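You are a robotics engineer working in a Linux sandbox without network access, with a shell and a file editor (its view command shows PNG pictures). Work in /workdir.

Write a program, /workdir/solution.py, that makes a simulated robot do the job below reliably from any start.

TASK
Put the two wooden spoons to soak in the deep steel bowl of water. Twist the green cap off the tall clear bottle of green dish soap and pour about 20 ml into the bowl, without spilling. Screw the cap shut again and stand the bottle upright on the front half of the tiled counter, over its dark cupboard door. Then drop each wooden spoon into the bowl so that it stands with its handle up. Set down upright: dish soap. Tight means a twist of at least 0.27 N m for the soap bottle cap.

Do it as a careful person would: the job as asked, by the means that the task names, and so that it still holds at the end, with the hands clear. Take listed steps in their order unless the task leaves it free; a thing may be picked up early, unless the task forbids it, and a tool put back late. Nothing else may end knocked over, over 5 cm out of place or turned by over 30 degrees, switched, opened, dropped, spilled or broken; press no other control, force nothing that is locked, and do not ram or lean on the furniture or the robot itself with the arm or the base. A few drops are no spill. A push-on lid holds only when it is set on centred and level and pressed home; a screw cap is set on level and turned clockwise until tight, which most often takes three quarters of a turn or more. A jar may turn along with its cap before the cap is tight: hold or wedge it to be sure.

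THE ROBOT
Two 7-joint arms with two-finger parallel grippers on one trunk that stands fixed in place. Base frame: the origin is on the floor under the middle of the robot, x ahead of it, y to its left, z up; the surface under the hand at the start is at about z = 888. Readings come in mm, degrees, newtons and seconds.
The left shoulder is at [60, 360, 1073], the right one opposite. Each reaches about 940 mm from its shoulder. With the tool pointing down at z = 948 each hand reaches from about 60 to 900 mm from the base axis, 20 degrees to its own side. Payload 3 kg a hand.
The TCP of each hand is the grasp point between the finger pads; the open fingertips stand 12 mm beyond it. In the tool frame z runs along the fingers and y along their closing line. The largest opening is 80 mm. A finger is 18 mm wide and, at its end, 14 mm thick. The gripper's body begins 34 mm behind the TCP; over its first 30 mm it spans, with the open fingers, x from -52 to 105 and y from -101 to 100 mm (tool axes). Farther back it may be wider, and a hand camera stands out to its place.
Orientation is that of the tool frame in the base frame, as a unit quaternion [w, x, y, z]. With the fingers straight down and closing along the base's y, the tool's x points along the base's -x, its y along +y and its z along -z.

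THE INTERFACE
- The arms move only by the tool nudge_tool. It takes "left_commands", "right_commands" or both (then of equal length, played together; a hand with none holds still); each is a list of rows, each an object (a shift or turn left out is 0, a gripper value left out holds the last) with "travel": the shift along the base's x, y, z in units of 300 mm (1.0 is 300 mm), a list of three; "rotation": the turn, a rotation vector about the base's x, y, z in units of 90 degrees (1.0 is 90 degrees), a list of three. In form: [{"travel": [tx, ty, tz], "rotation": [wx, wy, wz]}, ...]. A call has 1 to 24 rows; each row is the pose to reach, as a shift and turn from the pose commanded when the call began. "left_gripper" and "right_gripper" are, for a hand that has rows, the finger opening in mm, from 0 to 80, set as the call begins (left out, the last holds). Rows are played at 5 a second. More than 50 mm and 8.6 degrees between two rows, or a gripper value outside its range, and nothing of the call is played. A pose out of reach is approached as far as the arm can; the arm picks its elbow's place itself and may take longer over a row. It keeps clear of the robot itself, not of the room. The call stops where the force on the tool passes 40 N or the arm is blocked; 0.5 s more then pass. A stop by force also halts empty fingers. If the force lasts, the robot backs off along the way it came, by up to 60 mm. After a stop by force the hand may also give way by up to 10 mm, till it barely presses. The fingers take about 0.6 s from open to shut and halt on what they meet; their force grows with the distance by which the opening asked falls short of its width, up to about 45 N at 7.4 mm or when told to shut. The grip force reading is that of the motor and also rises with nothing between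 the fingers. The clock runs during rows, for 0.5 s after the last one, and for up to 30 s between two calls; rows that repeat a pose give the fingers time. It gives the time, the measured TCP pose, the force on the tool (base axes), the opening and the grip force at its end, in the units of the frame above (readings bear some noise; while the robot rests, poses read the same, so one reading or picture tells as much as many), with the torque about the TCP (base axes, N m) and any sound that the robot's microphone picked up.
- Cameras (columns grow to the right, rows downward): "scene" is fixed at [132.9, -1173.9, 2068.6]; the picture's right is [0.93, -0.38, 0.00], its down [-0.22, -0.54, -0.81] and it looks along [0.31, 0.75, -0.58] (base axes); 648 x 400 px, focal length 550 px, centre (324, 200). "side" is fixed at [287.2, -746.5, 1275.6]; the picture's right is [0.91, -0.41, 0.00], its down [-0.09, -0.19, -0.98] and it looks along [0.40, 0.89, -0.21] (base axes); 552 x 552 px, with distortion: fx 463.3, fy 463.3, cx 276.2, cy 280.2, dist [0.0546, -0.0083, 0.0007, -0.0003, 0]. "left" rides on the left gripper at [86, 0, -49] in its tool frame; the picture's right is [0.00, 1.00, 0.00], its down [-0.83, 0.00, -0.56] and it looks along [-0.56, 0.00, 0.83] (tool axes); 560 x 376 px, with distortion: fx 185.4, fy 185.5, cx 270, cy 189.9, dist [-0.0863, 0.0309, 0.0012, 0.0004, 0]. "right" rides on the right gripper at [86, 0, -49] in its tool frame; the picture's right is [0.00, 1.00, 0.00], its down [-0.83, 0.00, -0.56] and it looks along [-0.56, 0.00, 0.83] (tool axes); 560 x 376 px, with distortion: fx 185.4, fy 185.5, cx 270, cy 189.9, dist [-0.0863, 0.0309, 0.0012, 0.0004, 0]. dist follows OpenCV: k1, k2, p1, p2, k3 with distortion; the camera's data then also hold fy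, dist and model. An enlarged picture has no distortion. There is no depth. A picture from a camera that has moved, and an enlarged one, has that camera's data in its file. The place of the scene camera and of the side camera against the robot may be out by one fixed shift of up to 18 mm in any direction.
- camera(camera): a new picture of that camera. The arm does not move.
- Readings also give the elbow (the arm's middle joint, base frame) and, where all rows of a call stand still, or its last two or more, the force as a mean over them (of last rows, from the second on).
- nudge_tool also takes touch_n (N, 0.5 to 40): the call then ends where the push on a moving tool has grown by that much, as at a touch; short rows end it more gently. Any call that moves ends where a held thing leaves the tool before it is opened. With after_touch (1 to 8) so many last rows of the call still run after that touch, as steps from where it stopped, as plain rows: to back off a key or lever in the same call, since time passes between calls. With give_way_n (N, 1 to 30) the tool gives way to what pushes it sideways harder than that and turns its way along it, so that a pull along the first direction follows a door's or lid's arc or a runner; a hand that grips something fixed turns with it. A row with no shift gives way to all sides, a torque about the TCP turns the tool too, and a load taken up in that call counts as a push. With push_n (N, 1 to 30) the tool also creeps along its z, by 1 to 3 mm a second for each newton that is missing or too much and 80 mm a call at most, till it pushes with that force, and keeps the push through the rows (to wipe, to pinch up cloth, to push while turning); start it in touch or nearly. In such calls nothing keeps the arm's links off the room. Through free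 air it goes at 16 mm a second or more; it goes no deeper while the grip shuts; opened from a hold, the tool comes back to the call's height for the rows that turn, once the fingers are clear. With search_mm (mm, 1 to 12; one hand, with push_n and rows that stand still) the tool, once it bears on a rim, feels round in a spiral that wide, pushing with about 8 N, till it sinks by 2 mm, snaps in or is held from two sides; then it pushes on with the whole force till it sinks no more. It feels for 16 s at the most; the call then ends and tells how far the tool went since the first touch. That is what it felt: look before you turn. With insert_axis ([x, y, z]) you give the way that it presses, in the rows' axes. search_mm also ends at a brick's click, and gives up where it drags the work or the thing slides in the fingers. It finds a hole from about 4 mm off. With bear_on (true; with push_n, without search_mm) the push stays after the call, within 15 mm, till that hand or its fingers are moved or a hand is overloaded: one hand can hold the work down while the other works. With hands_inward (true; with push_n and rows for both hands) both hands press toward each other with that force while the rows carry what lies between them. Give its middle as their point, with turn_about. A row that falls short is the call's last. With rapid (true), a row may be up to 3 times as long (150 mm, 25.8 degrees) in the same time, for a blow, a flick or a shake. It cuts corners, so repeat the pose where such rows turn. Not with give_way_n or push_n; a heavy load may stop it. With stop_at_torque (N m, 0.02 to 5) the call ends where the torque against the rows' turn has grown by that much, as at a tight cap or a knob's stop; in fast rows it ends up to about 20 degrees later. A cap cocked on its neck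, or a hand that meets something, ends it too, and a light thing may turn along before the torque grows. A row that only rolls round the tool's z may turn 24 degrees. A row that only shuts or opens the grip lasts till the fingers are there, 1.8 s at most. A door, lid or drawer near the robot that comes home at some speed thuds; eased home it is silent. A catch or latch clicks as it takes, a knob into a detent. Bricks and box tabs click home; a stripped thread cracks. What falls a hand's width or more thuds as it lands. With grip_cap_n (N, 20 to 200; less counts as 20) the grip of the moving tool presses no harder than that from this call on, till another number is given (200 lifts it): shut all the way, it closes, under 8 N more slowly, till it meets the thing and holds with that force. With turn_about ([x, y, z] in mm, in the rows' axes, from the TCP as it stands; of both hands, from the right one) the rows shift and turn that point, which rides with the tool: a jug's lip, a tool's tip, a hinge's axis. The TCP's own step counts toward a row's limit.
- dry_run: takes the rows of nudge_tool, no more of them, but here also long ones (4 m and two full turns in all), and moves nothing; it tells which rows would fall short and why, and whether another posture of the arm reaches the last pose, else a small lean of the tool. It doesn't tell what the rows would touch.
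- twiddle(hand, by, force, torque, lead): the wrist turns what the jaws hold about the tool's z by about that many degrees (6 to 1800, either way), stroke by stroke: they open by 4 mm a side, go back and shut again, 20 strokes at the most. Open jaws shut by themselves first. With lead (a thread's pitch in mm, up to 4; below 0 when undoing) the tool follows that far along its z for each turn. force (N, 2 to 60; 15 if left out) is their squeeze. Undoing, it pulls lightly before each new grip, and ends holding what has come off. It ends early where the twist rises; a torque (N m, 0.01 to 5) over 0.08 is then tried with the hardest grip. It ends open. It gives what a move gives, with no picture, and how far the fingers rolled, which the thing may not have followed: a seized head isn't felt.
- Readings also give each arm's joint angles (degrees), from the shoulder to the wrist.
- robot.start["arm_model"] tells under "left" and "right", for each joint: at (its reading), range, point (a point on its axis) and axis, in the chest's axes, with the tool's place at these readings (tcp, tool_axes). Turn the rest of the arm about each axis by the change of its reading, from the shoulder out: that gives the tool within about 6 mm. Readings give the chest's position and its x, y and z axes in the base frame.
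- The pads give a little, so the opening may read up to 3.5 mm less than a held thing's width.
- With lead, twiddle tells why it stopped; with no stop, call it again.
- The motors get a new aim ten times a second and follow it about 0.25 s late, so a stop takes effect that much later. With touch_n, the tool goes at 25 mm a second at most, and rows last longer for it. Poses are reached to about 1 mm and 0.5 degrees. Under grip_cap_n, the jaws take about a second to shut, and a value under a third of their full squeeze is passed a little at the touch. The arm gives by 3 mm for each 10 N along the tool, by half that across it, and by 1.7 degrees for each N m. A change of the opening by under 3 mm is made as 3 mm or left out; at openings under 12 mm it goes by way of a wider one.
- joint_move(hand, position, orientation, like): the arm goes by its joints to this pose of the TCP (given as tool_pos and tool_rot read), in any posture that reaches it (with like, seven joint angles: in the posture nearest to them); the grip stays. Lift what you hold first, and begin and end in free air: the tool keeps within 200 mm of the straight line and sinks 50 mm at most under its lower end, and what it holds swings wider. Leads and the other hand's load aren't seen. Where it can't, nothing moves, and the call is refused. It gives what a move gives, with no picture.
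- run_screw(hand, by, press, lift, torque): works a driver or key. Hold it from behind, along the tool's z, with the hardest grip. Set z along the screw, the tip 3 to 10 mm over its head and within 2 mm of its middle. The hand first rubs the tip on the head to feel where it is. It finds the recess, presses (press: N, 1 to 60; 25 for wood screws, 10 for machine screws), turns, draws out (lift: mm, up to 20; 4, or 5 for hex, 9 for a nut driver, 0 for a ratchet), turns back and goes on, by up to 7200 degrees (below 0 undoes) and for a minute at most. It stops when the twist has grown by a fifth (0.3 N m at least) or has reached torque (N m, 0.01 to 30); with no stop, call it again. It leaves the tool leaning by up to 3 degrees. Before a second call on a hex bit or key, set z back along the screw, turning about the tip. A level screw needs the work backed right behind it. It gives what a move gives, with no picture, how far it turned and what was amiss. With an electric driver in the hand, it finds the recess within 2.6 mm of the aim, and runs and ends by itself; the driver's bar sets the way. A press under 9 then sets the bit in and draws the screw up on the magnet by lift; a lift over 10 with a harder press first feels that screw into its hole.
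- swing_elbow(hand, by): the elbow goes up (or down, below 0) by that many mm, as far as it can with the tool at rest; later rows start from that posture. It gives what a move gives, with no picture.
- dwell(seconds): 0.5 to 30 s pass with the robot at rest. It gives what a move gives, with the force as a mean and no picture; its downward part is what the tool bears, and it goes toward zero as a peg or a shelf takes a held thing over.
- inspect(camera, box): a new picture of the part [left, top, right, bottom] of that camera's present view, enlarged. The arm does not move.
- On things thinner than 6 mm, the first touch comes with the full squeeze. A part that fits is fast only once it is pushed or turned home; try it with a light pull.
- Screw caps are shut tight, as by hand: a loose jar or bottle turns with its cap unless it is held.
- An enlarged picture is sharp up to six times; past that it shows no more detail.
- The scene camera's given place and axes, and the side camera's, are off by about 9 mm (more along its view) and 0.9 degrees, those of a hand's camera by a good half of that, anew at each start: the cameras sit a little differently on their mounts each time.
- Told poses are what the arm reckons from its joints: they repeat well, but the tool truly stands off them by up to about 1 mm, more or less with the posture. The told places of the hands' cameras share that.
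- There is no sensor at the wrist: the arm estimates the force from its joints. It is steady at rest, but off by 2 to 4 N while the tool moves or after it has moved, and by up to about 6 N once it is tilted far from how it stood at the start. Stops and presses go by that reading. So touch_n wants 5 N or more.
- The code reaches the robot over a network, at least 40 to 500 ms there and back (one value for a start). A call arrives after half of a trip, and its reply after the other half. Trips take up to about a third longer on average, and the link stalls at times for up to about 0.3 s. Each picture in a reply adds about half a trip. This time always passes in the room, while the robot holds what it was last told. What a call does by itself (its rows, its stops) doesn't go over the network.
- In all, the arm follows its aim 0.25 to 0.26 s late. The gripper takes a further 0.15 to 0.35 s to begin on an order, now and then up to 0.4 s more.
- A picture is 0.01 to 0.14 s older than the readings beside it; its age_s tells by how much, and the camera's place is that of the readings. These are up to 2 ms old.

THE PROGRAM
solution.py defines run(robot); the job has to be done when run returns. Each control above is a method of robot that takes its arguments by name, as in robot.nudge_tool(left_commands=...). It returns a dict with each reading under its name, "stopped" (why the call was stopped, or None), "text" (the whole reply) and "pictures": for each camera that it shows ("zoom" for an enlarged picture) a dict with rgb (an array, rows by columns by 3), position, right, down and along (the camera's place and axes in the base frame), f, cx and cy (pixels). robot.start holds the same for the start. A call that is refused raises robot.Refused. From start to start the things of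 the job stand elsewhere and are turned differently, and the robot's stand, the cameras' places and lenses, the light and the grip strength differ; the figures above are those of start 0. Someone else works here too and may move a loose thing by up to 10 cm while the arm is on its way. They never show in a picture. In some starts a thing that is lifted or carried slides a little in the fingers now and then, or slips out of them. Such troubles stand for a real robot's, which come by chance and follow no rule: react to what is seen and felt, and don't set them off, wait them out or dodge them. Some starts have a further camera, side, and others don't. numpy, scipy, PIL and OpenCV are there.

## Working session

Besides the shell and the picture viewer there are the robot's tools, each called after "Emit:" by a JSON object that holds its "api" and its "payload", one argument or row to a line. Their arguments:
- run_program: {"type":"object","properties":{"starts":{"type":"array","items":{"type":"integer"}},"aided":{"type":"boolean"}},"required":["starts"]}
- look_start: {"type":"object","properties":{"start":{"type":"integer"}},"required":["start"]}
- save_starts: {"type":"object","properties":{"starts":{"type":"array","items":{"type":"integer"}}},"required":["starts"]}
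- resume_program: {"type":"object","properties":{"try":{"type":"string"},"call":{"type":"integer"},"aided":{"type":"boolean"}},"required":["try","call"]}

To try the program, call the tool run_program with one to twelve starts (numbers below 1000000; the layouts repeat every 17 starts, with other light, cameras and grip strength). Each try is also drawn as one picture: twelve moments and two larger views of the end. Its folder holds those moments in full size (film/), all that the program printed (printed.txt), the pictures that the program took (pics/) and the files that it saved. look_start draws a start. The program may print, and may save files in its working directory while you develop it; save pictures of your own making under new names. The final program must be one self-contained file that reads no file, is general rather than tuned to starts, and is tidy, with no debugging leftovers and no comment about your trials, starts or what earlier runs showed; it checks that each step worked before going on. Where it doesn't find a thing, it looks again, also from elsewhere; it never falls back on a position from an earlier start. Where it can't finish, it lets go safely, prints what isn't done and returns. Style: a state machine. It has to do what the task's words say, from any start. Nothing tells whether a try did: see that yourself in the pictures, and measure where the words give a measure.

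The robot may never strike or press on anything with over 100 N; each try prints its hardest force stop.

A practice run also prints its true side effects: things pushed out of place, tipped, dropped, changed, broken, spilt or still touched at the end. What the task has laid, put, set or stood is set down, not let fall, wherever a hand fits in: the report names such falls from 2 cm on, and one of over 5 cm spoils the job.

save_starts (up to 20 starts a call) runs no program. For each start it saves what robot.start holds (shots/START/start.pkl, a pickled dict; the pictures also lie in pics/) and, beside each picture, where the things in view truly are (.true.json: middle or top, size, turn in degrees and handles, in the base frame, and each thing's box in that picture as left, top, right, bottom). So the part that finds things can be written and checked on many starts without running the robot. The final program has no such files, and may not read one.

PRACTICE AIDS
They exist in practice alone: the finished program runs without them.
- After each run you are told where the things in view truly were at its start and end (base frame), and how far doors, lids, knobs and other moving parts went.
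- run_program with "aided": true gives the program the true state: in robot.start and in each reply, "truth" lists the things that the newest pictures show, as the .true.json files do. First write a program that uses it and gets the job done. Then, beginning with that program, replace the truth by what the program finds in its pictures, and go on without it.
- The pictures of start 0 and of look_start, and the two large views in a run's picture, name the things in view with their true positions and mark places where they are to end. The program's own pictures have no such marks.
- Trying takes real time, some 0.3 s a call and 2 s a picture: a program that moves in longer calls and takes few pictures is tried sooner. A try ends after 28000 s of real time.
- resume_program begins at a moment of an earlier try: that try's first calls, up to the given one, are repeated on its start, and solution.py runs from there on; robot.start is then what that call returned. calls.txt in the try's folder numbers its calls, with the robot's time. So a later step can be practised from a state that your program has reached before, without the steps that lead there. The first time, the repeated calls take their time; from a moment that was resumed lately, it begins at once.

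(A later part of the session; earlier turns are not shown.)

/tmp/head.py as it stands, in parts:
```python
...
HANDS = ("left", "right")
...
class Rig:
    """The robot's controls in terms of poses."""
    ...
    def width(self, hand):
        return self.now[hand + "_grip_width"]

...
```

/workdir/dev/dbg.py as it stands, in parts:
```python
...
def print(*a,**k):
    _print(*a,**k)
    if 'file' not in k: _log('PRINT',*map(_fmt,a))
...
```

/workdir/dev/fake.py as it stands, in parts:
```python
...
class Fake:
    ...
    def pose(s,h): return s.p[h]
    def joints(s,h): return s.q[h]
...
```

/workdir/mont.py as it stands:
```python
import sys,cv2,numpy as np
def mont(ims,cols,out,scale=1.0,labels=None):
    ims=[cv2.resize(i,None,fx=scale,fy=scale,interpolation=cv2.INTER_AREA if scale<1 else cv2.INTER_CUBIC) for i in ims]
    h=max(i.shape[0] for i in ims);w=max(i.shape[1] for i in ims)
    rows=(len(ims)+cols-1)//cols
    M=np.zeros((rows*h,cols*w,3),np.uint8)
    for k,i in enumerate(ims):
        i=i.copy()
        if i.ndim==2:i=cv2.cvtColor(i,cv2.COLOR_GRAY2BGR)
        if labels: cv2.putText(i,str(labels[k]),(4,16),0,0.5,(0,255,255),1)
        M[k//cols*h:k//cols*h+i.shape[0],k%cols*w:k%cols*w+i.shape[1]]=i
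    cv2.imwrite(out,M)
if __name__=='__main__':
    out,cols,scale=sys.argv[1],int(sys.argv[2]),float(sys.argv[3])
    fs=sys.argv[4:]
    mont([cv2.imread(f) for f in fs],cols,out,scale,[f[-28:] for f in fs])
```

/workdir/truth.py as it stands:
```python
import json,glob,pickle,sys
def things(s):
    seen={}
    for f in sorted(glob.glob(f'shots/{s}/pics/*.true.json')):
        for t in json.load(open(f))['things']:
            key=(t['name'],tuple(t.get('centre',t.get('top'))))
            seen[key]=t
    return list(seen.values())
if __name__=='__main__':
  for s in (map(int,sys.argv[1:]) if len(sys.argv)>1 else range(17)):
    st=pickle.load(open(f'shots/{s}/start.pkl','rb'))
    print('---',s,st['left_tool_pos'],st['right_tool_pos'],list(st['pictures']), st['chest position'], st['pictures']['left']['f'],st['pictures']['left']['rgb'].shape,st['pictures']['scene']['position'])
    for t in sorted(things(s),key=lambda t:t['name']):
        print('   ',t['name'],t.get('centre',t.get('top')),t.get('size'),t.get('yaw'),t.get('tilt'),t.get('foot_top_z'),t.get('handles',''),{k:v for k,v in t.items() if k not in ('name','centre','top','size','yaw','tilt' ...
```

```bash
cd /workdir && sed -n 290,560p dev/j_job.py; cat dev/b_rig.py
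```

```text
        """Take the gripped cap off. The first time, note where it sat and how the right hand has the label."""
        rig, self.shut = self.rig, False
        for _ in range(3):
            if "come off" in rig.call("twiddle", hand="left", by=-720, force=45, torque=1.0, lead=-PITCH)["text"]:
                seat = rig.pose("left")
                if self.seat is None:
                    self.seat = pose_at(at_height(seat, TOP + CAP_GRIP + PITCH), seat[3])
                    self.label = Label(*self.label_view())
                if not rig.shift("left", 20 * UP, touch_n=9):
                    return
                rig.move("left", seat)
        self.let_go("left", 70, 70)
        raise Trouble("the cap does not come off")

    def open_bottle(self):
        rig = self.rig
        if not self.holds_cap():
            self.look_at_cap()
            self.take_cap()
            self.unscrew()
        ways = gauge_ways(self.planner, *self.work, ignore=("bottle",))
        if not len(ways):
            raise Trouble("the left hand can't get to where it sees the soap")
        self.gauge = way = ways.first()
        on_counter = pose_at(at_height(way["gauge"], TOP + 12), way["yaw"])
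        self.way_back["left"] = [way["above"], way["aside"], way["gauge"], on_counter]
        rig.reach("left", way["above"], way["aside"], way["gauge"], step=30)
        if not self.holds_cap():
            raise Trouble("the cap is not in the hand")
        return "close_bottle" if self.dosed() else "gauge_soap"

    def read_level(self):
        """The soap in the standing bottle and how far ahead it stands, by several looks unless one is as expected."""
        (foot, azimuth), readings = self.work, []
        for rise in (0, 20, 40):
            self.rig.reach("left", moved(self.gauge["gauge"], (rise + 15 * self.troubles["gauge_soap"]) * UP))
            self.rig.wait(1.5)
            view = self.eyes.zoom("left", corners(foot + 12 * UP, [52, 52, 22]))
            volume, ahead, misfit = find_soap(view, foot, azimuth)
            if misfit < 1.0:
                if self.expected is not None and abs(volume - self.expected) < 2:
                    return volume, ahead
                readings.append((volume, ahead))
        if not readings:
            raise Trouble("the soap's level can't be read")
        return np.median(readings, 0)

    def gauge_soap(self):
        before, (self.left, ahead) = self.left, self.read_level()
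        if self.ahead is not None:    # the neck has moved with the soap
            self.seat = moved(self.seat, (ahead - self.ahead) * heading(self.work[1]))
        self.ahead = ahead
        if not self.dips:
            self.full = self.left
        elif before - self.left < 0.3 * (before - self.expected):
            self.steeper += 3
        self.given_up |= self.dips > 6 and not self.dosed()
        return "close_bottle" if self.dosed() or self.given_up else "pour"

    def gripped(self, pose, most=20.0):
        """The right hand's pose that holds the bottle as this pose would if it had not slipped."""
        lean = pose[4] - np.clip(self.label.pivot, -most, most)
        return carrying(self.label.slide * [1, 0, 1], pose[:3], pose[3], lean)

    def bring(self, *poses, step=30):
        """Carry the open bottle through the poses, and make up for any slip at the last."""
        for _ in range(3):
            self.rig.reach("right", *map(self.gripped, poses), step=step, swing=6)
            if abs(self.rig.width("right") - WAIST_WIDTH) > 15:
                raise Trouble("the bottle is not in the hand")
            poses, pivot = poses[-1:], self.label.pivot
            self.label.follow(*self.label_view())
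            if abs(self.label.pivot - pivot) < 0.5:
                return

    def way_to_bowl(self):
        """The held bottle's way over the bowl; the left hand rises out of it if need be."""
        for least in (0.3, 0.0):
            ways = self.planner.ways("right")
            pour_ways(ways, self.bowl)
            ways.rank(-abs(ways["aim"] - 90) / 100, 1)
            if len(ways) and ways["merit"][0] > least:
                return ways.first()
            self.rig.reach("left", self.gauge["aside"])
        raise Trouble("the bottle can't be brought over the bowl")

    def pour(self):
        """Dip the bottle's mouth over the bowl, for as long as the next portion takes to run out."""
        rig, way = self.rig, self.way_to_bowl()
        self.way_back["right"] = [way["near"], way["away"], way["lifted"], self.hold]
        rig.reach("right", *map(self.gripped, (way["lifted"], way["away"], way["near"])), step=30, swing=6)
        bowl, match = find_bowl(self.sink_view(), self.counter)
        if match > 0.45 and norm((bowl.centre - self.bowl.centre)[:2]) > 25:
            way["lip"] = way["lip"] + at_height(bowl.centre - self.bowl.centre, 0)
            self.note_bowl(bowl)
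        ready, level = pour_pose(way["lip"] + 40 * UP, way["yaw"], 80), pour_pose(way["lip"], way["yaw"], 92)
        self.bring(ready)
        play = np.clip(-self.label.pivot, 0, 2)    # a bottle that has rocked back may rock forward again
        tipped = pour_pose(way["lip"], way["yaw"], DIP + self.steeper - play)
        loose, missing = max(self.left - KEPT, 1.0), DOSE - self.poured()
        decay = -np.log(max(1 - min(missing, (missing + LAST_PORTION) / 2) / loose, 0.25))
        rows = max(round(decay / FLOW + LAG), 1)
        self.expected = self.left - loose * (1 - np.exp(-FLOW * (rows - LAG)))
        self.dips += 1
        dip = [level, *[tipped] * (1 + rows), level, ready]
        rig.reach("right", *map(self.gripped, dip), step=30, swing=6.2 + self.steeper / 3)
        return "bring_back"

    def bring_back(self):
        """Set the open bottle down where it stood, and grip it anew if it has slipped."""
        rig = self.rig
        self.bring(*self.rest_of_way_back("right")[:-1], moved(self.hold, 25 * UP))
        down = self.gripped(self.hold, 6)
        down[2] = min(down[2], self.hold[2]) - 1.5
        rig.move("right", down, touch_n=6, step=3)
        self.way_back["right"] = [self.hold]
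        self.label.follow(*self.label_view())
        if abs(self.label.pivot) > 1.2 or norm(self.label.slide) > 1.8:
            rig.grip("right", 50)
            rig.reach("right", self.hold, step=3, swing=2)
            self.grip_waist()
            self.label = Label(*self.label_view())
        return "gauge_soap"

    def seat_cap(self):
        """Lower the held cap onto the neck, trying round the expected place until it sinks to its thread."""
        rig, yaw = self.rig, self.rig.pose("left")[3]
        seat = pose_at(self.seat[:3], yaw + wrap(self.seat[3] - yaw))
        rings = [1.8 * ring * heading(np.arange(0, 360, 60 / ring)) for ring in range(1, 6)]
        for shift in (np.zeros(3), *np.concatenate(rings)):
            rig.reach("left", moved(seat, shift + 16 * UP), step=15)
            rig.move("left", moved(seat, shift - 4 * UP), touch_n=6, step=4)
            if -3 < rig.pose("left")[2] - seat[2] < 4:
                return
            rig.shift("left", (seat[2] + 16 - rig.pose("left")[2]) * UP, step=8)
        raise Trouble("the cap does not find the neck")

    def close_bottle(self):
        rig = self.rig
        rig.reach("left", self.gauge["aside"], self.gauge["above"], step=30)
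        if not self.holds_cap():
            raise Trouble("the cap is not in the hand")
        self.seat_cap()
        reply = rig.call("twiddle", hand="left", by=720, force=45, torque=0.6, lead=PITCH)
        self.let_go("left", 70, 70)
        if "torque asked" not in reply["text"] or reply["fingers rolled"] < 150:
            raise Trouble("the cap did not run home")
        self.shut = True
        self.let_go("right", 80, 100)
        return "stand_bottle" if self.dosed() else "park_hands"

    # ------------------------------------------------------------ the spoons

    def choose_spoon(self):
        if not self.spoons:
            raise Trouble("a spoon is not to be seen")
        self.steps += 1
        if self.steps > 20:
            raise Trouble("the spoons don't get into the bowl")
        self.park()
        self.step = plan_spoons(self.planner, self.bowl, self.spoons, self.standing, self.tried)
        return self.step["state"]

    def look_at_spoon(self, spoon, within):
        """The chosen spoon as the hand over it sees it; None if it is not that near its place, or lies reversed."""
        back = self.step["back"]
        view = self.eyes.zoom(self.step["hand"], corners(spoon.at(back), [115, 115, 0]))
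        found = find_again(view, self.counter, spoon, back)
        least = max(0.3, find_again(view, self.counter, Spoon(spoon.at(SPOON), -spoon.way), SPOON - back).match - 0.15)
        return found if found.match > least and norm(found.at(back) - spoon.at(back)) < within else None

    def reach_spoon(self, width):
        """Hover over the chosen spoon and lower the fingers to the counter there, checking its place on the way."""
        rig, step = self.rig, self.step
        hand, spoon, back = step["hand"], step["spoon"], step["back"]
        for way in ((step["up"], step["over"]), ()):    # shadows can mislead the close look: then look from above again
            rig.reach(hand, *way, step["end"], **{hand + "_gripper": width})
            found = self.look_at_spoon(spoon, 22)
            if not found:
                raise Trouble("the spoon is no longer where it lay")
            grip = moved(step["grip"], found.at(back) - spoon.at(back))
            grip[3] += wrap(azimuth_of(found.way) - azimuth_of(spoon.way))
            rig.reach(hand, moved(grip, 25 * UP), step=25)
            if self.look_at_spoon(found, 12):
                break
        rig.move(hand, grip, touch_n=8, step=5)
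        if rig.pose(hand)[2] > grip[2] + 3:
            raise Trouble("the fingers met something above the counter")
        return grip

    def check_spoon_held(self):
        if not 8 < self.rig.width(self.step["hand"]) < 17:
            raise Trouble("the spoon is not in the fingers")

    def take_spoon(self, *names):
        """Grip the chosen spoon, and carry it through the poses of these names."""
        rig, step, hand = self.rig, self.step, self.step["hand"]
        grip = self.reach_spoon(45.0)
        rig.grip(hand, 0)
        self.check_spoon_held()
        lifted = pose_at(at_height(grip, step["lifted"][2]), *grip[3:])
        self.way_back[hand] = [*(step[name] for name in reversed(names)), lifted, grip]
        rig.reach(hand, lifted, step=12)
        self.check_spoon_held()
        rig.reach(hand, *(step[name] for name in names), step=25, swing=7)
        self.check_spoon_held()

    def soak_spoon(self):
        rig, step, hand = self.rig, self.step, self.step["hand"]
        self.take_spoon("raised", "above")
        self.dropped += 1
        rig.reach(hand, moved(step["soak"], 30 * UP), step=15, touch_n=8)
        rig.move(hand, step["soak"], touch_n=5, step=4)
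        self.tried = []
        self.let_go(hand, 50, 70)
        return "survey"

    def shift_spoon(self):
        step, hand = self.step, self.step["hand"]
        self.tried.append(step["spoon"])
        self.take_spoon("drawn", "brought")
        self.rig.move(hand, step["put"], touch_n=6, step=8)
        self.release(hand, 40)
        self.rig.reach(hand, step["clear"], step=15)
        return "survey"

    def nudge_spoon(self):
        rig, step, hand = self.rig, self.step, self.step["hand"]
        start = self.reach_spoon(0.0)
        rig.reach(hand, moved(start, (step["drawn"] - step["grip"])[:3]), step=8)
        rig.reach(hand, step["clear"])
        return "survey"

    # ------------------------------------------------------------ letting go and ending

    def free_hands(self):
        """Set down what the hands hold, and draw them back."""
        rig = self.rig
        for hand in HANDS:
            if hand in self.way_back and rig.width(hand) > 5:
                *poses, last = self.rest_of_way_back(hand)
                rig.move(hand, *poses, step=20, swing=6)
                rig.move(hand, last, touch_n=6, step=8)
            if rig.pose(hand)[2] < TOP + 320:
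                self.let_go(hand, min(rig.width(hand) + 40, 80), 90)
        return "park_hands" if self.given_up else "survey"

    def park_hands(self):
        self.park()
        return "report"

    def report(self):
        undone = [step for step, done in (
            (f"pouring {DOSE:.0f} ml of soap", self.dosed()), ("screwing the cap shut", self.shut),
            ("standing the bottle over the cupboard door", self.bottle_stands()),
            ("standing both spoons in the bowl", len(self.standing) == 2)) if not done]
        print("Not done: " + "; ".join(undone) if undone else f"Done, with {self.poured():.0f} ml of soap.")


def run(robot):
    Job(robot).work_through("get_bearings")


# ---------------------------------------------------------------- the robot

class Rig:
    """The robot's controls in terms of poses."""

    def __init__(self, robot):
        self.robot, self.now = robot, robot.start
        self.yaw = dict.fromkeys(HANDS, 0.0)
        self.home = {hand: self.joints(hand).tolist() for hand in HANDS}

    def call(self, name, **args):
        reply = getattr(self.robot, name)(**args)
        if "left_tool_pos" in reply:
            self.now = reply
        return reply

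    def tool(self, hand):
        w, x, y, z = self.now[hand + "_tool_rot"]
        return np.array(self.now[hand + "_tool_pos"], float), Rotation.from_quat([x, y, z, w]).as_matrix()

    def pose(self, hand):
        point, axes = self.tool(hand)
        yaw = self.yaw[hand] + wrap(azimuth_of(axes[:, 1]) - 90 - self.yaw[hand])
        return pose_at(point, yaw, np.degrees(np.arctan2(axes[:, 2] @ heading(yaw), -axes[2, 2])))

    def joints(self, hand):
        return np.array(self.now[hand + "_joint angles"], float)

    def width(self, hand):
        return self.now[hand + "_grip_width"]

    def move(self, hand, *poses, step=40.0, swing=8.0, **options):
        """Go through the poses in straight lines. Returns why the hand stopped early, or None."""
        poses = [self.pose(hand), *poses]
        way = [pose for a, b in zip(poses, poses[1:]) for pose in between(a, b, step, swing)] + poses[-1:]
        while way:
            point, axes = self.tool(hand)
            part, way = way[:20], way[20:]
            rows = [{"travel": ((pose[:3] - point) / 300).tolist(),
                     "rotation": (turn_of(axes_of(pose) @ axes.T) / 90).tolist()} for pose in part]
            stopped = self.call("nudge_tool", **{hand + "_commands": rows}, **options)["stopped"]
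            self.yaw[hand] = part[-1][3]
            if stopped:
                return stopped
        return None

    def reach(self, hand, *poses, **options):
        """A move that has to arrive."""
        stopped = self.move(hand, *poses, **options)
        if stopped or norm(self.pose(hand)[:3] - poses[-1][:3]) > 8:
            raise Trouble(f"the {hand} hand did not arrive ({stopped or 'out of reach'})")

    def shift(self, hand, by, **options):
        return self.move(hand, moved(self.pose(hand), by), **options)

    def grip(self, hand, width):
        """Set the opening; fingers that catch on what is under them are raised a little. Returns the opening."""
        for _ in range(4):
            rows = [{"travel": [0, 0, 0]}] * 3
            if not self.call("nudge_tool", **{hand + "_commands": rows, hand + "_gripper": float(width)})["stopped"]:
                break
            self.shift(hand, 1.2 * UP)
        return self.width(hand)

    def unwind(self, hand):
        """Over many moves the upper arm rolls: with the hand in free air, bring it back to its first posture."""
        if abs(self.joints(hand)[2]) > 15:
            with contextlib.suppress(self.robot.Refused):
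                self.call("joint_move", hand=hand, position=self.now[hand + "_tool_pos"],
                          orientation=self.now[hand + "_tool_rot"], like=self.home[hand])

    def wait(self, seconds):
        self.call("dwell", seconds=float(seconds))
```

```bash
cd /workdir && cat dev/a_base.py dev/d_room.py dev/dbg.py dev/replay.py dev/fake.py resume.sh build.sh; ls runs/051_start370008/pics | tr '\n' ' ' | cut -c1-200; ls runs/051_start370008/pics | grep -v json | tail -75 | tr '\n' ' '
```

```text
"""Soap the water in the steel bowl, shut the bottle and stand it by, then put both wooden spoons in to soak.

The job is a state machine (class Job, at the end). Before it stand the robot's controls, the finding of
things in the hand cameras' pictures, and the search for ways that keep the arms clear of the room.
"""
import contextlib

import cv2
import numpy as np
from scipy import ndimage, optimize, spatial
from scipy.spatial.transform import Rotation

# Lengths are in mm, angles in degrees, volumes in ml; places are in the base frame.
# A pose is [x, y, z, yaw, lean]: fingers down and the camera facing yaw, swung toward yaw by lean.
UP = np.array([0.0, 0.0, 1.0])
HANDS = ("left", "right")
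CAMERA_AT = np.array([86.0, 0.0, -49.0])    # a hand camera's place in its tool frame


class Trouble(Exception):
    """A step did not work."""


# ---------------------------------------------------------------- geometry

def turn(vector):
    return Rotation.from_rotvec(np.radians(vector)).as_matrix()


def turn_of(matrix):
    return np.degrees(Rotation.from_matrix(matrix).as_rotvec())


def vector(*parts):
    return np.stack(np.broadcast_arrays(*parts), -1).astype(float)


def heading(azimuth):
    return vector(np.cos(np.radians(azimuth)), np.sin(np.radians(azimuth)), 0)


def azimuth_of(way):
    return np.degrees(np.arctan2(way[..., 1], way[..., 0]))


def wrap(angle, period=360.0):
    return (angle + period / 2) % period - period / 2


def norm(way):
    return np.linalg.norm(way, axis=-1)


def at_height(point, z):
    return vector(point[..., 0], point[..., 1], z)


def pose_at(point, yaw=0.0, lean=0.0):
    return vector(*np.moveaxis(np.asarray(point), -1, 0), yaw, lean)


def moved(pose, shift):
    return pose_at(pose[..., :3] + shift, pose[..., 3], pose[..., 4])


def axes_of(pose):
    """The tool's x, y and z axes, as the columns of a matrix."""
    ahead, lean = heading(pose[..., 3]), np.radians(pose[..., 4:])
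    return np.stack([-np.cos(lean) * ahead - np.sin(lean) * UP, np.cross(UP, ahead),
                     np.sin(lean) * ahead - np.cos(lean) * UP], -1)


def carrying(point, target, yaw, lean):
    """The pose that brings a point of the tool frame to the target."""
    pose = pose_at(target, yaw, lean)
    return moved(pose, -(axes_of(pose) @ np.asarray(point, float)[..., None])[..., 0])


def between(a, b, step, swing):
    """Poses along the straight way from pose a (left out) to pose b."""
    change = b - a
    count = np.max(np.maximum(norm(change[..., :3]) / step, norm(change[..., 3:]) / swing))
    return [a + change * share for share in np.linspace(0, 1, max(int(np.ceil(count)), 1) + 1)[1:]]


def choices(*options):
    """Every combination of the options, as one flat array for each."""
    return [values.ravel() for values in np.meshgrid(*options, indexing="ij")]


def grid(rectangle, cell):
    return np.meshgrid(*(np.arange(low, high, cell) for low, high in rectangle), indexing="ij")


def corners(centre, reach):
    return centre + vector(*choices((-1, 1), (-1, 1), (-1, 1))) * reach


def polish(cost, guess, steps):
    """The nearest minimum of cost."""
    simplex = np.array(guess) + np.eye(len(guess) + 1, len(guess)) * steps
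    return optimize.minimize(cost, guess, method="Nelder-Mead", options={"initial_simplex": simplex, "xatol": 0.02})


# ---------------------------------------------------------------- the counter

# The counter's frame has its origin on the tiles, mid-way over the cupboard door, x toward the wall.
TOP = 888.0
TILES = ((-148.0, 415.0), (-645.0, 180.0))
SINK = ((-43.0, 301.0), (-553.0, -172.0))


def inside(x, y, rectangle, margin=0.0):
    (x0, x1), (y0, y1) = rectangle
    return (x > x0 + margin) & (x < x1 - margin) & (y > y0 + margin) & (y < y1 - margin)


class Counter:
    def __init__(self, x, y, yaw):
        self.origin, self.yaw, self.axes = np.array([x, y, TOP]), float(yaw), turn([0, 0, yaw])

    def place(self, x, y, height=0.0):
        return self.origin + vector(x, y, height) @ self.axes.T

    def local(self, points):
        return (np.asarray(points, float) - self.origin) @ self.axes


def warmth(view):
    """High on the beige tiles, low on steel, wall and floor."""
    rgb = cv2.GaussianBlur(view.rgb.astype(np.float32), (0, 0), 1.0)
    return rgb[..., 0] - rgb[..., 2]


def find_counter(view):
    """Match the pattern of tiles round the sink. Returns the counter and the match, 0 to 1."""
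    cell, window, field = 4.0, ((-136.0, 400.0), (-700.0, -60.0)), ((0.0, 1400.0), (-900.0, 600.0))
    wx, wy = grid(window, cell)
    pattern = (inside(wx, wy, TILES) & ~inside(wx, wy, SINK)).astype(np.float32)
    warm, (x, y), best = warmth(view), grid(field, cell), (-1.0,)
    for yaw in range(-24, 25, 3):
        frame = Counter(0, 0, yaw)
        flat, seen = view.sample(frame.place(x, y), warm)
        match = cv2.matchTemplate(np.where(seen, flat, np.float32(10)), pattern, cv2.TM_CCOEFF_NORMED)
        i, j = np.unravel_index(np.argmax(match), match.shape)
        best = max(best, (match[i, j], *frame.place(x[i, j] - window[0][0], y[i, j] - window[1][0])[:2], yaw))

    def mismatch(pose):
        flat, seen = view.sample(Counter(*pose).place(wx, wy), warm)
        return -np.corrcoef(np.where(seen, flat, 10).ravel(), pattern.ravel())[0, 1]

    fit = polish(mismatch, best[1:], [4, 4, 1])
    return Counter(*fit.x), -fit.fun


def tile_colour(view, counter):
    x, y = grid(TILES, 8.0)
    colour, seen = view.sample(counter.place(x, y), view.colours() + view.tiles)
    return np.median(colour[seen & ~inside(x, y, SINK, -10) & (y < 60) & (x < 300)], 0)


import pickle,time,sys,json,types
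np.set_printoptions(precision=1,suppress=True,linewidth=200)
def _log(*a):
    with open('log.txt','a') as f: print(*a,file=f)
_print=print
def print(*a,**k):
    _print(*a,**k)
    if 'file' not in k: _log('PRINT',*map(_fmt,a))
def _fmt(x):
    if isinstance(x,(tuple,list)): return '('+', '.join(_fmt(y) for y in x)+')'
    if isinstance(x,(float,np.floating)): return '%.2f'%x
    if isinstance(x,Spoon): return 'Spoon%s az %.0f p %.0f m %.2f'%(x.at(149.5),azimuth_of(x.way),np.degrees(np.arcsin(-x.way[2])),x.match)
    if isinstance(x,Bowl): return 'Bowl%s%s'%(x.centre,turn_of(x.axes)[:2])
    if isinstance(x,Counter): return 'Counter%s %.1f'%(x.origin,x.yaw)
    if isinstance(x,dict): return ' '.join(f'{k}={_fmt(x[k])}' for k in ('state','hand','spoon','merit','back','flip','rake','side','gap','lift','draw','put') if k in x)
    return str(x)
class _P(pickle.Pickler):
    def reducer_override(s,o):
        if type(o).__name__ in ('Job','Rig','Eyes','View','Planner','Arm','Counter','Bowl','Spoon','Label'):
            d=dict(o.__dict__); d.pop('robot',None)
            if 'rgb' in d: d['rgb']=None
            for k in ('now','start'):
                if k in d: d[k]={a:b for a,b in d[k].items() if a!='pictures'}
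            return (types.SimpleNamespace,(),dict(d,_cls=type(o).__name__))
        return NotImplemented
def _save(job,name,f):
    with open(f,'wb') as h: _P(h).dump((name,job))
def _revive(o,seen):
    if id(o) in seen: return seen[id(o)]
    if isinstance(o,types.SimpleNamespace):
        c=globals()[o._cls]; r=seen[id(o)]=c.__new__(c); r.__dict__={k:_revive(v,seen) for k,v in o.__dict__.items()}; return r
    if isinstance(o,dict): return {k:_revive(v,seen) for k,v in o.items()}
    if isinstance(o,(list,tuple)): return type(o)(_revive(v,seen) for v in o)
    return o
def _load(data,robot=None):
    name,job=_revive(pickle.loads(data),{})
    if robot: job.rig.robot,job.rig.now=robot,robot.start
    return name,job
def _hook():
    n=[0,0]; last={}; call=Rig.call; view=Eyes.view
    def call2(self,name,**a):
        n[0]+=1; r=call(self,name,**a)
        if name not in ('camera','inspect'):
            h=a.get('hand') or ('left' if 'left_commands' in a else 'right')
            txt=' | '.join(l for l in r['text'].split('\n') if not l.startswith(('left_','right_','chest','clock')))
            _log(n[0],'t%.0f'%r['clock'],name[:5],h[0]+str(len(a.get(h+'_commands',''))),{k:v for k,v in a.items() if 'commands' not in k and k!='hand'} or '',self.pose(h),'F',np.array(r[h+'_ft_force']),'w',r[h+'_grip_width'],'q',np.round(r[h+'_joint angles']).astype(int).tolist(),txt if r['stopped'] or name=='twiddle' or len(txt)>75 else '')
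        if 'truth' in r:
            cur={}
            for t in r['truth']:
                if 'centre' in t and any(w in t['name'] for w in ('soap bottle','spoon','bowl')):
                    key=t['name'][-6:].strip(); v=([int(c) for c in t['centre']],int(t.get('yaw') or 0),int(t.get('tilt') or 0))
                    cur.setdefault(key,[]).append(v)
            ch=[(k,v) for k,vs in cur.items() for v in vs if v not in last.get(k,[])]
            last.update(cur)
            if ch: _log('   truth',*ch)
        return r
    def view2(self,hand,pic):
        v=view(self,hand,pic); f=sys._getframe(2)
        while f.f_code.co_name.startswith('<'): f=f.f_back
        name='v%03d_%s_%s'%(n[0],hand[0],f.f_code.co_name); pickle.dump((v.__dict__,self.rig.pose(hand),{k:x for k,x in self.rig.now.items() if k not in('pictures','arm_model')}),open(name+'.pkl','wb')); _log(n[0],name)
        return v
    Rig.call=call2; Eyes.view=view2
    def wrapf(name):
        f=globals()[name]
        def g(*a,**k):
            t=time.time(); r=f(*a,**k); _log('   ',name,_fmt(r),'%.1fs'%(time.time()-t)); return r
        globals()[name]=g
    for name in list(globals()):
        if name.startswith(('find_','plan_')) and name!='plan_step': wrapf(name)
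    fo=Label.follow
    def follow(self,*a):
        t=time.time(); r=fo(self,*a); _log('    label',_fmt((self.slide,self.pivot,r)),'%.1fs'%(time.time()-t)); return r
    Label.follow=follow
    def wraps(name):
        f=getattr(Job,name)
        def g(self,*a,**k):
            _log('=====',name,n[0])
            _save(self,name,'state_%03d.pkl'%n[0])
            return f(self,*a,**k)
        setattr(Job,name,g)
    for name in list(REMEDIES)[1:]:
        if hasattr(Job,name): wraps(name)
if 'NOHOOK' not in globals(): _hook()
# replays the label and level readings of a final-build run from its saved pictures: python3 dev/replay.py RUNDIR
LAST=[0,0,0]
import sys,json,glob,os
exec(open('solution.py').read())
np.set_printoptions(precision=1,suppress=True)
D=sys.argv[1]
def pic(f):
    p=json.load(open(f[:-4]+'.json')); p['rgb']=cv2.imread(f)[...,::-1]; return p
FAC=np.array([[0,1,0],[-0.829,0,-0.559],[-0.559,0,0.829]])
def tool(p):
    cam=np.array([p['right'],p['down'],p['along']]); ax=Rotation.from_matrix((np.linalg.inv(FAC)@cam).T).as_matrix()
    return np.array(p['position'])-ax@CAMERA_AT,ax
zs=sorted(glob.glob(D+'/pics/*_zoom.png'))
mount={}
for h,(a,b) in zip(('right','left'),((0,1),(2,3))):
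    pa,pb=pic(zs[a]),pic(zs[b]); mount[h],m=find_mount(View(pa),View(pb),tool(pa)); print(h,mount[h],round(m,2))
L=None
for f in zs:
    p=pic(f); t,ax=tool(p); yaw=azimuth_of(ax[:,1])-90; lean=np.degrees(np.arctan2(ax[:,2]@heading(yaw),-ax[2,2]))
    if L is None and not (abs(abs(lean)-90)<3 and abs(t[2]-988)<4): continue
    if L is None or (p['f'],p['cy'])==key:
        key=(p['f'],p['cy'])
        v=View(p,ax@mount['right'])
        if L is None: L=Label(v,(t,ax)); print(os.path.basename(f),t,round(yaw),round(lean,1),'ref'); continue
        m=L.follow(v,(t,ax)); print(os.path.basename(f),t,round(yaw),round(lean,1),'slide',L.slide,'pivot %.2f match %.2f'%(L.pivot,m))
exec(open('dev/load.py').read())
class Fake:
    def __init__(s,st):
        s.arms={h:Arm(st,h) for h in HANDS}; s.q={h:np.array(st[h+'_joint angles']) for h in HANDS}
        r=Rig.__new__(Rig); r.now=st; r.yaw=dict.fromkeys(HANDS,0.); s.p={h:r.pose(h) for h in HANDS}
    def pose(s,h): return s.p[h]
    def joints(s,h): return s.q[h]
    def reach(s,h,*poses,**k):
        for b in poses:
            for p in between(s.p[h],b,30,8): s.q[h]=s.arms[h].follow(s.q[h][None],p[None])[0][0]
            s.p[h]=b
def scene(n):
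    st=pickle.load(open(f'shots/{n}/start.pkl','rb')); A=things(n); T={t['name']:t for t in A}; G=np.array(T['tiled counter'].get('centre',T['tiled counter'].get('top')))
    C=Counter(G[0],G[1],0); rig=Fake(st); P=Planner(rig,st,C); bowl=Bowl(C.place(94,-381,24),(8.2,-4.3))
    spoons=[Spoon(at_height(np.array(t['centre']),894)+heading(t['yaw'])*149.5,heading(t['yaw'])) for t in A if t['name']=='wooden spoon']
    P.put('bowl',(bowl.centre+15*UP,100,103))
    rig.reach('right',pose_at(C.place(-60,-400,350),0,9)); rig.reach('left',pose_at(C.place(-60,-90,350),0,9))
    return C,rig,P,bowl,spoons,at_height(np.array(T['dish soap bottle']['centre']),TOP)
def why(P,h,q,load=NO_LOAD):
    c,r=P.arms[h].balls(q[None],load); l=P.counter.local(c)[0]; out=[]
    for n,pr in [*P.things.items(),('top',WORKTOP)]:
        for k,p in enumerate(pr):
            d=prism_distance(l,p[None])-r[0]; out.append((round(float(d.min())),n,k,int(d.argmin())))
    return sorted(out)[:3],'slack %.0f'%P.arms[h].slack(q)
# sh resume.sh runs/DIR/state_NNN.pkl [extra.py]: builds a solution that goes on from a saved job state
cd /workdir; python3 - $1 $2 <<'P'
import sys,base64,zlib
d=base64.b64encode(zlib.compress(open(sys.argv[1],'rb').read())).decode()
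open('/tmp/res.py','w').write(f'''
import base64,zlib
_D=zlib.decompress(base64.b64decode("{d}"))
def run(robot):
    state,job=_load(_D,robot); job.work_through(state)
'''+(open(sys.argv[2]).read() if len(sys.argv)>2 else ''))
P
sh build.sh /tmp/res.py
cd /workdir; if [ "$1" = final ]; then cat dev/[a-z]_*.py > solution.py; else cat dev/[a-z]_*.py dev/dbg.py $1 > solution.py; fi; python3 -c "import ast;ast.parse(open('solution.py').read())"; wc -l solution.py
000_left.json 000_left.png 000_right.json 000_right.png 000_scene.json 000_scene.png 000_side.json 000_side.png 001_right.json 001_right.png 006_zoom.json 006_zoom.png 010_zoom.json 010_zoom.png 015_z
006_zoom.png 010_zoom.png 015_zoom.png 019_zoom.png 020_right.png 024_left.png 025_right.png 026_zoom.png 027_zoom.png 028_zoom.png 029_zoom.png 030_zoom.png 033_zoom.png 034_zoom.png 037_zoom.png 050_zoom.png 051_zoom.png 055_zoom.png 058_zoom.png 061_zoom.png 065_zoom.png 069_zoom.png 076_zoom.png 080_zoom.png 083_zoom.png 087_zoom.png 089_zoom.png 094_zoom.png 097_zoom.png 100_zoom.png 104_zoom.png 106_zoom.png 111_zoom.png 113_zoom.png 117_zoom.png 120_zoom.png 122_zoom.png 128_zoom.png 130_zoom.png 133_zoom.png 149_zoom.png 152_zoom.png 162_zoom.png 166_left.png 167_right.png 168_zoom.png 169_zoom.png 171_zoom.png 172_zoom.png 173_zoom.png 178_zoom.png 180_zoom.png 196_left.png 197_right.png 198_zoom.png 199_zoom.png 200_zoom.png 201_zoom.png 202_zoom.png 209_zoom.png 211_zoom.png 228_left.png 229_right.png 233_left.png 234_right.png 237_left.png 238_right.png 241_left.png 242_right.png 246_left.png 247_right.png 250_left.png 251_right.png 254_left.png 255_right.png 
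```

View /workdir/runs/051_start370008/film/10_415s.png

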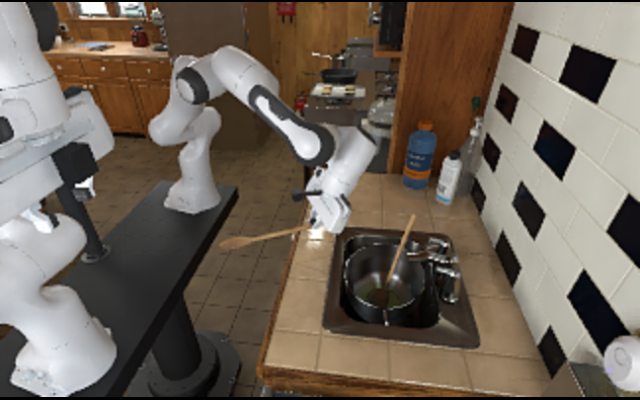

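```bash
cd /workdir && cat lg.sh; cat dev/load.py; sh build.sh; rm -f log.txt
```

```text
# compact log: sh lg.sh RUN [from-pattern]
cd /workdir; sed -e 's/ q \[[^]]*\]//' -e 's/[a-z]* joints allow[^|]*|//' -e 's/the force on the tool changed by as much.*/TOUCH/' -e 's/  */ /g' runs/$1*/log.txt | grep -v '^[0-9]* v[0-9]' | sed -n "/${2:-.}/,\$p" | cut -c1-${3:-200}
import sys; sys.path.insert(0,'.'); sys.path.insert(0,'dev')
import glob as _g
for _f in sorted(_g.glob('dev/[a-z]_*.py')): exec(compile(open(_f).read(),_f,'exec'))
NOHOOK=1; exec(open('dev/dbg.py').read())
from truth import things
from mont import mont
def L(d,n): return pickle.load(open(f'runs/{d}/{n}.pkl','rb'))
def poseof(r,h):
    b=Rig.__new__(Rig); b.now=r; return b.tool(h)
_m={}
def mountof(d,h):
    import os
    f=f'runs/{d}/{h}_mount.pkl'
    if not os.path.exists(f):
        (a,r),(o,_)=L(d,h+'_f0'),L(d,h+'_f80'); pickle.dump(find_mount(View(a),View(o),poseof(r,h))[0],open(f,'wb'))
    return pickle.load(open(f,'rb'))
def LV(d,n,h):
    p,r=L(d,n); f,r2=L(d,h+'_full'); t=tile_colour(View(f,poseof(r2,h)[1]@mountof(d,h)),counterof(d)); return View(p,poseof(r,h)[1]@mountof(d,h),t)
def counterof(d):
    o,yaw=L(d,'counter'); return Counter(o[0],o[1],yaw)
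def u8(a,k,o=128): return np.clip(o+a*k,0,255).astype(np.uint8)[::-1,::-1].copy()
def RV(f):
    d,p,r=pickle.load(open(f,'rb')); v=View.__new__(View); v.__dict__=d; v.pose=p; v.now=r; return v
import glob,re
def jobat(f):
    d=f.rsplit('/',1)[0]; n=int(re.search(r'/v(\d+)',f)[1])
    st=[f for f in sorted(glob.glob(d+'/state_[0-9]*.pkl')) if int(f[-7:-4])<n]; return _load(open(st[-1],'rb').read())[1]
def tile(ims,w,cols,out='v/st.png'):
    ims=[cv2.resize(i if i.ndim==3 else cv2.cvtColor(i,cv2.COLOR_GRAY2BGR),(w,int(w*i.shape[0]/i.shape[1]))) for i in ims]
    H=max(i.shape[0] for i in ims); ims=[np.pad(i,((0,H-i.shape[0]),(0,0),(0,0))) for i in ims]; ims+=[ims[0]*0]*(-len(ims)%cols)
    cv2.imwrite(out,np.vstack([np.hstack(ims[i:i+cols]) for i in range(0,len(ims),cols)]))
def G1(p): return sorted(glob.glob('runs/'+p+'*'))[0]
1843 solution.py
```

Emit:
{"api": "run_program", "payload": {
  "starts": [370008],
  "aided": true
}}

```text
start 370008: the program ran to its end; ended at 525 s after 223 calls; force stops 0; side effects: none; picture: runs/052_start370008/film.png
truly, at the start (base frame, mm): dish soap bottle middle [681.0, 251.0, 1019.0], turned 175.0 degrees; mixer bowl middle [788.0, -137.0, 835.0], turned -90.0 degrees; tiled counter top [680.0, 250.0, 888.0], turned -90.0 degrees; wooden spoon middle [596.0, -235.0, 896.0], turned 103.0 degrees; wooden spoon middle [826.0, 122.0, 896.0], turned 1.0 degrees; soap bottle cap middle [681.0, 251.0, 1148.0], turned 175.0 degrees
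truly, at the end (base frame, mm): dish soap bottle middle [660.0, 305.0, 1019.0], turned 79.0 degrees; mixer bowl middle [785.0, -138.0, 835.0], turned -88.0 degrees; tiled counter top [680.0, 250.0, 888.0], turned -90.0 degrees; wooden spoon middle [807.0, -74.0, 889.0], turned -119.0 degrees; wooden spoon middle [760.0, -68.0, 893.0], turned -78.0 degrees; soap bottle cap middle [660.0, 305.0, 1148.0], turned 128.0 degrees
truly, parts that move: hand sink cold tap turns from 0 (shut) to 90 (open) degrees: 0 at the start, 0 to 0 on the way, 0 at the end; hand sink hot tap turns from 0 (shut) to 90 (open) degrees: 0 at the start, 0 to 0 on the way, 0 at the end; hand soap pump slides from 0 (shut) to 13 (open) mm: -0 at the start, -0 to -0 on the way, -0 at the end; microwave timer dial turns from 0 (shut) to 300 (open) degrees: 0 at the start, 0 to 0 on the way, 0 at the end
Done, with 19 ml of soap.
```

```bash
cd /workdir && grep -n "=====" runs/052_start370008/log.txt | tail -20; grep -n "plan_spoons" runs/052_start370008/log.txt; diff <(cut -d' ' -f1,4 runs/052_start370008/calls.txt) <(cut -d' ' -f1,4 runs/051_start370008/calls.txt) | head -20; awk '/choose_spoon/{c++} c>=2' runs/052_start370008/log.txt | grep -v '^[0-9]* v[0-9]' | cut -c1-220 | head -70
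```

```text
141:===== gauge_soap 78
147:===== pour 81
160:===== bring_back 87
172:===== gauge_soap 92
178:===== pour 95
193:===== bring_back 101
204:===== gauge_soap 106
209:===== close_bottle 109
226:===== stand_bottle 120
248:===== survey 134
263:===== choose_spoon 144
267:===== soak_spoon 146
293:===== survey 160
308:===== choose_spoon 170
312:===== shift_spoon 172
340:===== survey 187
355:===== choose_spoon 197
359:===== soak_spoon 199
383:===== survey 212
397:===== park_hands 221
266:    plan_spoons state=soak_spoon hand=right spoon=Spoon[ 599.6 -234.2  894. ] az 103 p -0 m 0.66 merit=1.00 back=270 flip=-1 rake=12 side=60 gap=20 19.1s
311:    plan_spoons state=shift_spoon hand=left spoon=Spoon[833.  122.9 894. ] az 0 p -0 m 0.81 merit=1.00 back=180 flip=-1 rake=30 lift=55 draw=240 put=[589.5 -44.9 904.4 449.4 -30. ] 18.0s
358:    plan_spoons state=soak_spoon hand=right spoon=Spoon[592.4 -67.2 894. ] az -91 p -0 m 0.78 merit=1.00 back=230 flip=-1 rake=0 side=90 gap=20 1.8s
191c191
< 191 camera
---
> 191 joint_move
193,198c193,198
< 193 inspect
< 194 inspect
< 195 inspect
< 196 inspect
< 197 inspect
< 198 nudge_tool
---
> 193 camera
> 194 nudge_tool
> 195 nudge_tool
> 196 joint_move
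> 197 camera
> 198 camera
201,203c201,203
< 201 inspect
===== choose_spoon 170
171 t386 nudge r15  [ 329.9 -449.8 1299.9   -0.2   -0.1] F [ 0.2 -0.2 -0.2] w 50.2 q [9, -48, -14, 124, -11, 102, -3] 
172 t389 nudge l14  [ 330.3  400.1 1300.5  359.8    0. ] F [-0.4 -0.7  0. ] w 69.7 q [1, -47, -5, 125, -4, 102, -3] 
    plan_spoons state=shift_spoon hand=left spoon=Spoon[833.  122.9 894. ] az 0 p -0 m 0.81 merit=1.00 back=180 flip=-1 rake=30 lift=55 draw=240 put=[589.5 -44.9 904.4 449.4 -30. ] 18.0s
===== shift_spoon 172
173 t412 nudge l20 {'left_gripper': 45.0} [ 720.6  171.  1160.1  211.3  -24.7] F [-0.7 -1.7  0.1] w 44.8 q [22, 14, -2, 93, -22, 59, -120] 
   truth ('bottle', ([1060, 328, 1008], 170, 0))
174 t414 nudge l8 {'left_gripper': 45.0} [ 802.4  122.3 1013.2  180.3  -30.1] F [ 0.  -1.5 -0.4] w 44.8 q [18, 32, 1, 91, -20, 30, -146] 
    find_again Spoon[833.  126.8 894. ] az 0 p -0 m 0.61 0.4s
    find_again Spoon[833.  127.2 894. ] az 179 p -0 m 0.29 0.4s
176 t417 nudge l5  [802.4 127.2 929.6 180.2 -30.1] F [-0.7 -1.9 -0.1] w 44.8 q [18, 39, -1, 92, -23, 21, -143] 
    find_again Spoon[833.  126.8 894. ] az 1 p -0 m 0.59 0.4s
    find_again Spoon[833.  127.8 894. ] az -179 p -0 m 0.40 0.4s
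178 t421 nudge l7 {'touch_n': 8} [802.5 126.7 904.6 180.3 -30.1] F [ 0.  -1.3 -0.3] w 44.8 q [18, 42, -2, 92, -24, 19, -141] 
179 t422 nudge l3 {'left_gripper': 0.0} [802.6 126.6 904.7 180.3 -29.7] F [ 1.2 -1.6  0.3] w 10.5 q [18, 42, -2, 92, -24, 20, -142] 
   truth ('spoon', ([826, 126, 896], 0, 5))
180 t424 nudge l6  [802.1 126.4 958.9 180.4 -30.1] F [ 0.1 -1.2 -1. ] w 10.5 q [18, 36, -1, 93, -21, 24, -145] 
   truth ('spoon', ([826, 126, 950], 0, 6))
181 t429 nudge l20  [569.2  79.2 959.6 249.2 -30.1] F [-1.8 -1.1 -1.4] w 10.5 q [47, 18, -11, 112, -29, 62, -58] 
   truth ('spoon', ([578, 101, 951], 69, 6))
182 t434 nudge l20  [584.1  -6.8 959.1 387.3 -30. ] F [-0.1  1.3 -0.1] w 10.5 q [42, 34, -17, 88, 34, 82, 41] 
   truth ('spoon', ([563, -17, 950], -153, 6))
183 t437 nudge l10  [589.1 -44.4 959.6 449.3 -29.7] F [ 0.7  0.  -0.2] w 10.5 q [54, 24, -22, 109, 52, 43, 86] 
   truth ('spoon', ([588, -68, 951], -91, 6))
184 t440 nudge l8 {'touch_n': 6} [589.7 -45.2 904.8 449.6 -30. ] F [ 0.8 -0.2  0.8] w 10.5 q [53, 29, -21, 109, 59, 40, 80] 
   truth ('spoon', ([589, -68, 896], -91, 6))
185 t441 nudge l3 {'left_gripper': 16.5} [589.7 -45.2 904.8 449.6 -30. ] F [ 0.8 -0.2  1. ] w 16.5 q [53, 29, -21, 109, 59, 40, 80] 
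   truth ('spoon', ([588, -68, 896], -91, 0))
186 t443 nudge l3 {'left_gripper': 40.0} [589.7 -45.2 904.8 449.6 -30. ] F [1. 0. 1.] w 40.5 q [53, 29, -21, 109, 59, 40, 80] 
187 t445 nudge l7  [588.9 -44.5 994.  449.6 -30. ] F [ 1.4 -0.6  0.8] w 40.5 q [55, 21, -24, 109, 49, 46, 90] 
===== survey 187
188 t450 nudge l17  [ 626.7  164.3 1238.3  359.6    8.7] F [ 0.  -0.7  0.4] w 40.5 q [46, 2, -27, 94, -2, 76, 19] 
189 t451 joint l0 {'position': [626.7, 164.3, 1238.3], 'orientation': [0.076, 0.003, 0.997, -0.001], 'like': [13.6, -20.6, 6.8, 98.8, 2.4, 101.6, 20.5]} [ 626.8  164.7 1238.3  359.8    8.7] F [-0.5 -0.6  0.6] w 40.5 q [2
190 t455 nudge r15  [ 623.8 -145.2 1238.1    0.5    9.1] F [ 0.4  0.8 -1.7] w 50.2 q [18, 2, 4, 93, -4, 76, 22] 
    find_foot [667.5 313.7 888. ] 0.1s
    find_bowl (Bowl[ 778.4 -128.7  913.4][ 8.1 -4.2], 0.79) 0.5s
    find_spoons (Spoon[592.4 -67.2 894. ] az -91 p -0 m 0.78) 2.3s
    find_standing (Spoon[811.7 -73.  888.3] az -118 p 57 m 0.50) 1.5s
===== choose_spoon 197
198 t466 nudge r15  [ 329.8 -450.4 1299.8   -0.1   -0. ] F [-0.7 -0.2 -0.4] w 50.2 q [9, -48, -14, 124, -11, 102, -3] 
199 t470 nudge l14  [ 329.7  400.3 1299.8  359.8   -0.2] F [-0.2 -0.9 -0.9] w 40.5 q [10, -48, -10, 125, -7, 103, 2] 
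    plan_spoons state=soak_spoon hand=right spoon=Spoon[592.4 -67.2 894. ] az -91 p -0 m 0.78 merit=1.00 back=230 flip=-1 rake=0 side=90 gap=20 1.8s
===== soak_spoon 199
200 t476 nudge r19 {'right_gripper': 45.0} [ 594.3   13.3 1011.4   88.2    0.1] F [ 0.  -0.4 -2. ] w 45.4 q [36, 21, -1, 99, 0, 60, -54] 
    find_again Spoon[588.9 -67.9 894. ] az -91 p -0 m 0.82 0.4s
    find_again Spoon[589.  -67.1 894. ] az 89 p -0 m 0.45 0.4s
202 t479 nudge r5  [590.   12.3 926.4  89.1  -0. ] F [-0.3 -0.9 -1.8] w 45.4 q [37, 26, -2, 104, 2, 50, -55] 
    find_again Spoon[588.4 -70.2 894. ] az -92 p -0 m 0.71 0.4s
    find_again Spoon[589.  -67.9 894. ] az 89 p -0 m 0.47 0.3s
204 t482 nudge r6 {'touch_n': 8} [590.8  12.4 901.3  89.1  -0. ] F [-1.8 -0.9  0. ] w 45.4 q [37, 29, -2, 104, 2, 47, -55] 
205 t484 nudge r3 {'right_gripper': 0.0} [590.8  12.4 901.4  89.1  -0. ] F [-1.8 -0.7 -0.1] w 11.1 q [37, 29, -2, 104, 2, 47, -55] 
   truth ('spoon', ([589, -69, 896], -91, 0))
206 t486 nudge r7  [590.1  12.1 961.3  89.    0.2] F [-0.7 -1.  -2.4] w 11.1 q [37, 23, -2, 103, 1, 53, -55] 
   truth ('spoon', ([588, -69, 956], -91, 0))
207 t490 nudge r17  [ 760.2  -53.1 1189.9   99.1   63.6] F [ 0.6 -3.2 -2.8] w 11.1 q [6, 38, 7, 61, 60, 83, -97] 
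   truth ('spoon', ([765, -84, 1115], -81, 64))
208 t495 nudge r8 {'touch_n': 8} [ 759.5  -52.6 1087.    99.1   63.5] F [-0.2 -3.9  0. ] w 11.1 q [5, 40, 8, 71, 60, 77, -107] 
   truth ('spoon', ([764, -83, 1012], -81, 64))
209 t498 nudge r9 {'touch_n': 5} [ 759.8  -52.6 1057.1   99.1   64.1] F [-1.3 -4.2 -0.4] w 11.1 q [5, 42, 9, 72, 61, 76, -109] 
   truth ('spoon', ([763, -83, 981], -82, 64))
210 t500 nudge r3 {'right_gripper': 17.1} [ 759.7  -52.6 1057.2   99.1   64.1] F [-1.1 -4.2  0.1] w 17.0 q [5, 42, 9, 72, 61, 76, -109] 
   truth ('spoon', ([807, -74, 889], -119, 58)) ('spoon', ([760, -68, 893], -78, 56))
211 t501 nudge r3 {'right_gripper': 50.0} [ 759.7  -52.6 1057.1   99.1   64.1] F [-1.1 -4.2  0.2] w 50.2 q [5, 42, 9, 72, 61, 76, -109] 
212 t503 nudge r6  [ 769.8 -115.2 1087.5   99.3   64.1] F [ 1.2 -4.2 -2.3] w 50.2 q [0, 41, 8, 69, 60, 82, -109] 
===== survey 212
213 t508 nudge r19  [ 624.  -145.4 1238.3    0.     8.9] F [-0.5 -1.7 -1. ] w 50.2 q [24, 2, -3, 93, -3, 76, 22] 
214 t512 nudge l14  [ 626.7  164.  1237.9  360.4    8.9] F [-1.  -1.  -0.4] w 40.5 q [16, 2, 4, 94, -4, 76, 21] 
    find_foot [667.5 313.7 888. ] 0.1s
    find_bowl (Bowl[ 778.6 -128.8  913.1][ 8.3 -4.5], 0.75) 0.4s
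    find_spoons () 1.3s
```

```bash
cd /workdir && cat > /tmp/peek.py <<'E'
def run(robot):
    rig=Rig(robot)
    for h in HANDS: print(h,rig.pose(h),rig.joints(h),rig.width(h))
    r=robot.camera(camera='scene')
    for t in r.get('truth',[]):
        if any(w in t['name'] for w in ('soap bottle','spoon')): print(t['name'],t.get('centre'),t.get('yaw'),t.get('tilt'))
E
sh build.sh /tmp/peek.py; grep -n "bottle'" runs/052_start370008/log.txt | cut -c1-160 | tail -8; grep find_foot runs/052_start370008/log.txt
```

```text
1849 solution.py
217:   truth ('bottle', ([659, 305, 1019], 81, 0)) ('le cap', ([658, 305, 1151], 42, 0))
219:   truth ('bottle', ([659, 305, 1019], 79, 0)) ('le cap', ([659, 305, 1148], 128, 0))
236:   truth ('bottle', ([659, 305, 1031], 79, 0)) ('le cap', ([658, 305, 1160], 128, 0))
238:   truth ('bottle', ([659, 306, 1030], 79, 1)) ('le cap', ([659, 304, 1159], 128, 1))
240:   truth ('bottle', ([658, 305, 1019], 79, 1)) ('le cap', ([657, 305, 1148], 128, 1))
242:   truth ('bottle', ([660, 305, 1019], 79, 0)) ('le cap', ([660, 305, 1148], 128, 0))
286:   truth ('bottle', ([1060, 328, 1008], 170, 0)) ('spoon', ([817, -63, 958], -121, 66))
314:   truth ('bottle', ([1060, 328, 1008], 170, 0))
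    find_foot [683.5 253.7 888. ] 0.1s
    find_foot [667.5 313.7 888. ] 0.1s
    find_foot [667.5 313.7 888. ] 0.1s
    find_foot [667.5 313.7 888. ] 0.1s
    find_foot [667.5 313.7 888. ] 0.1s
```

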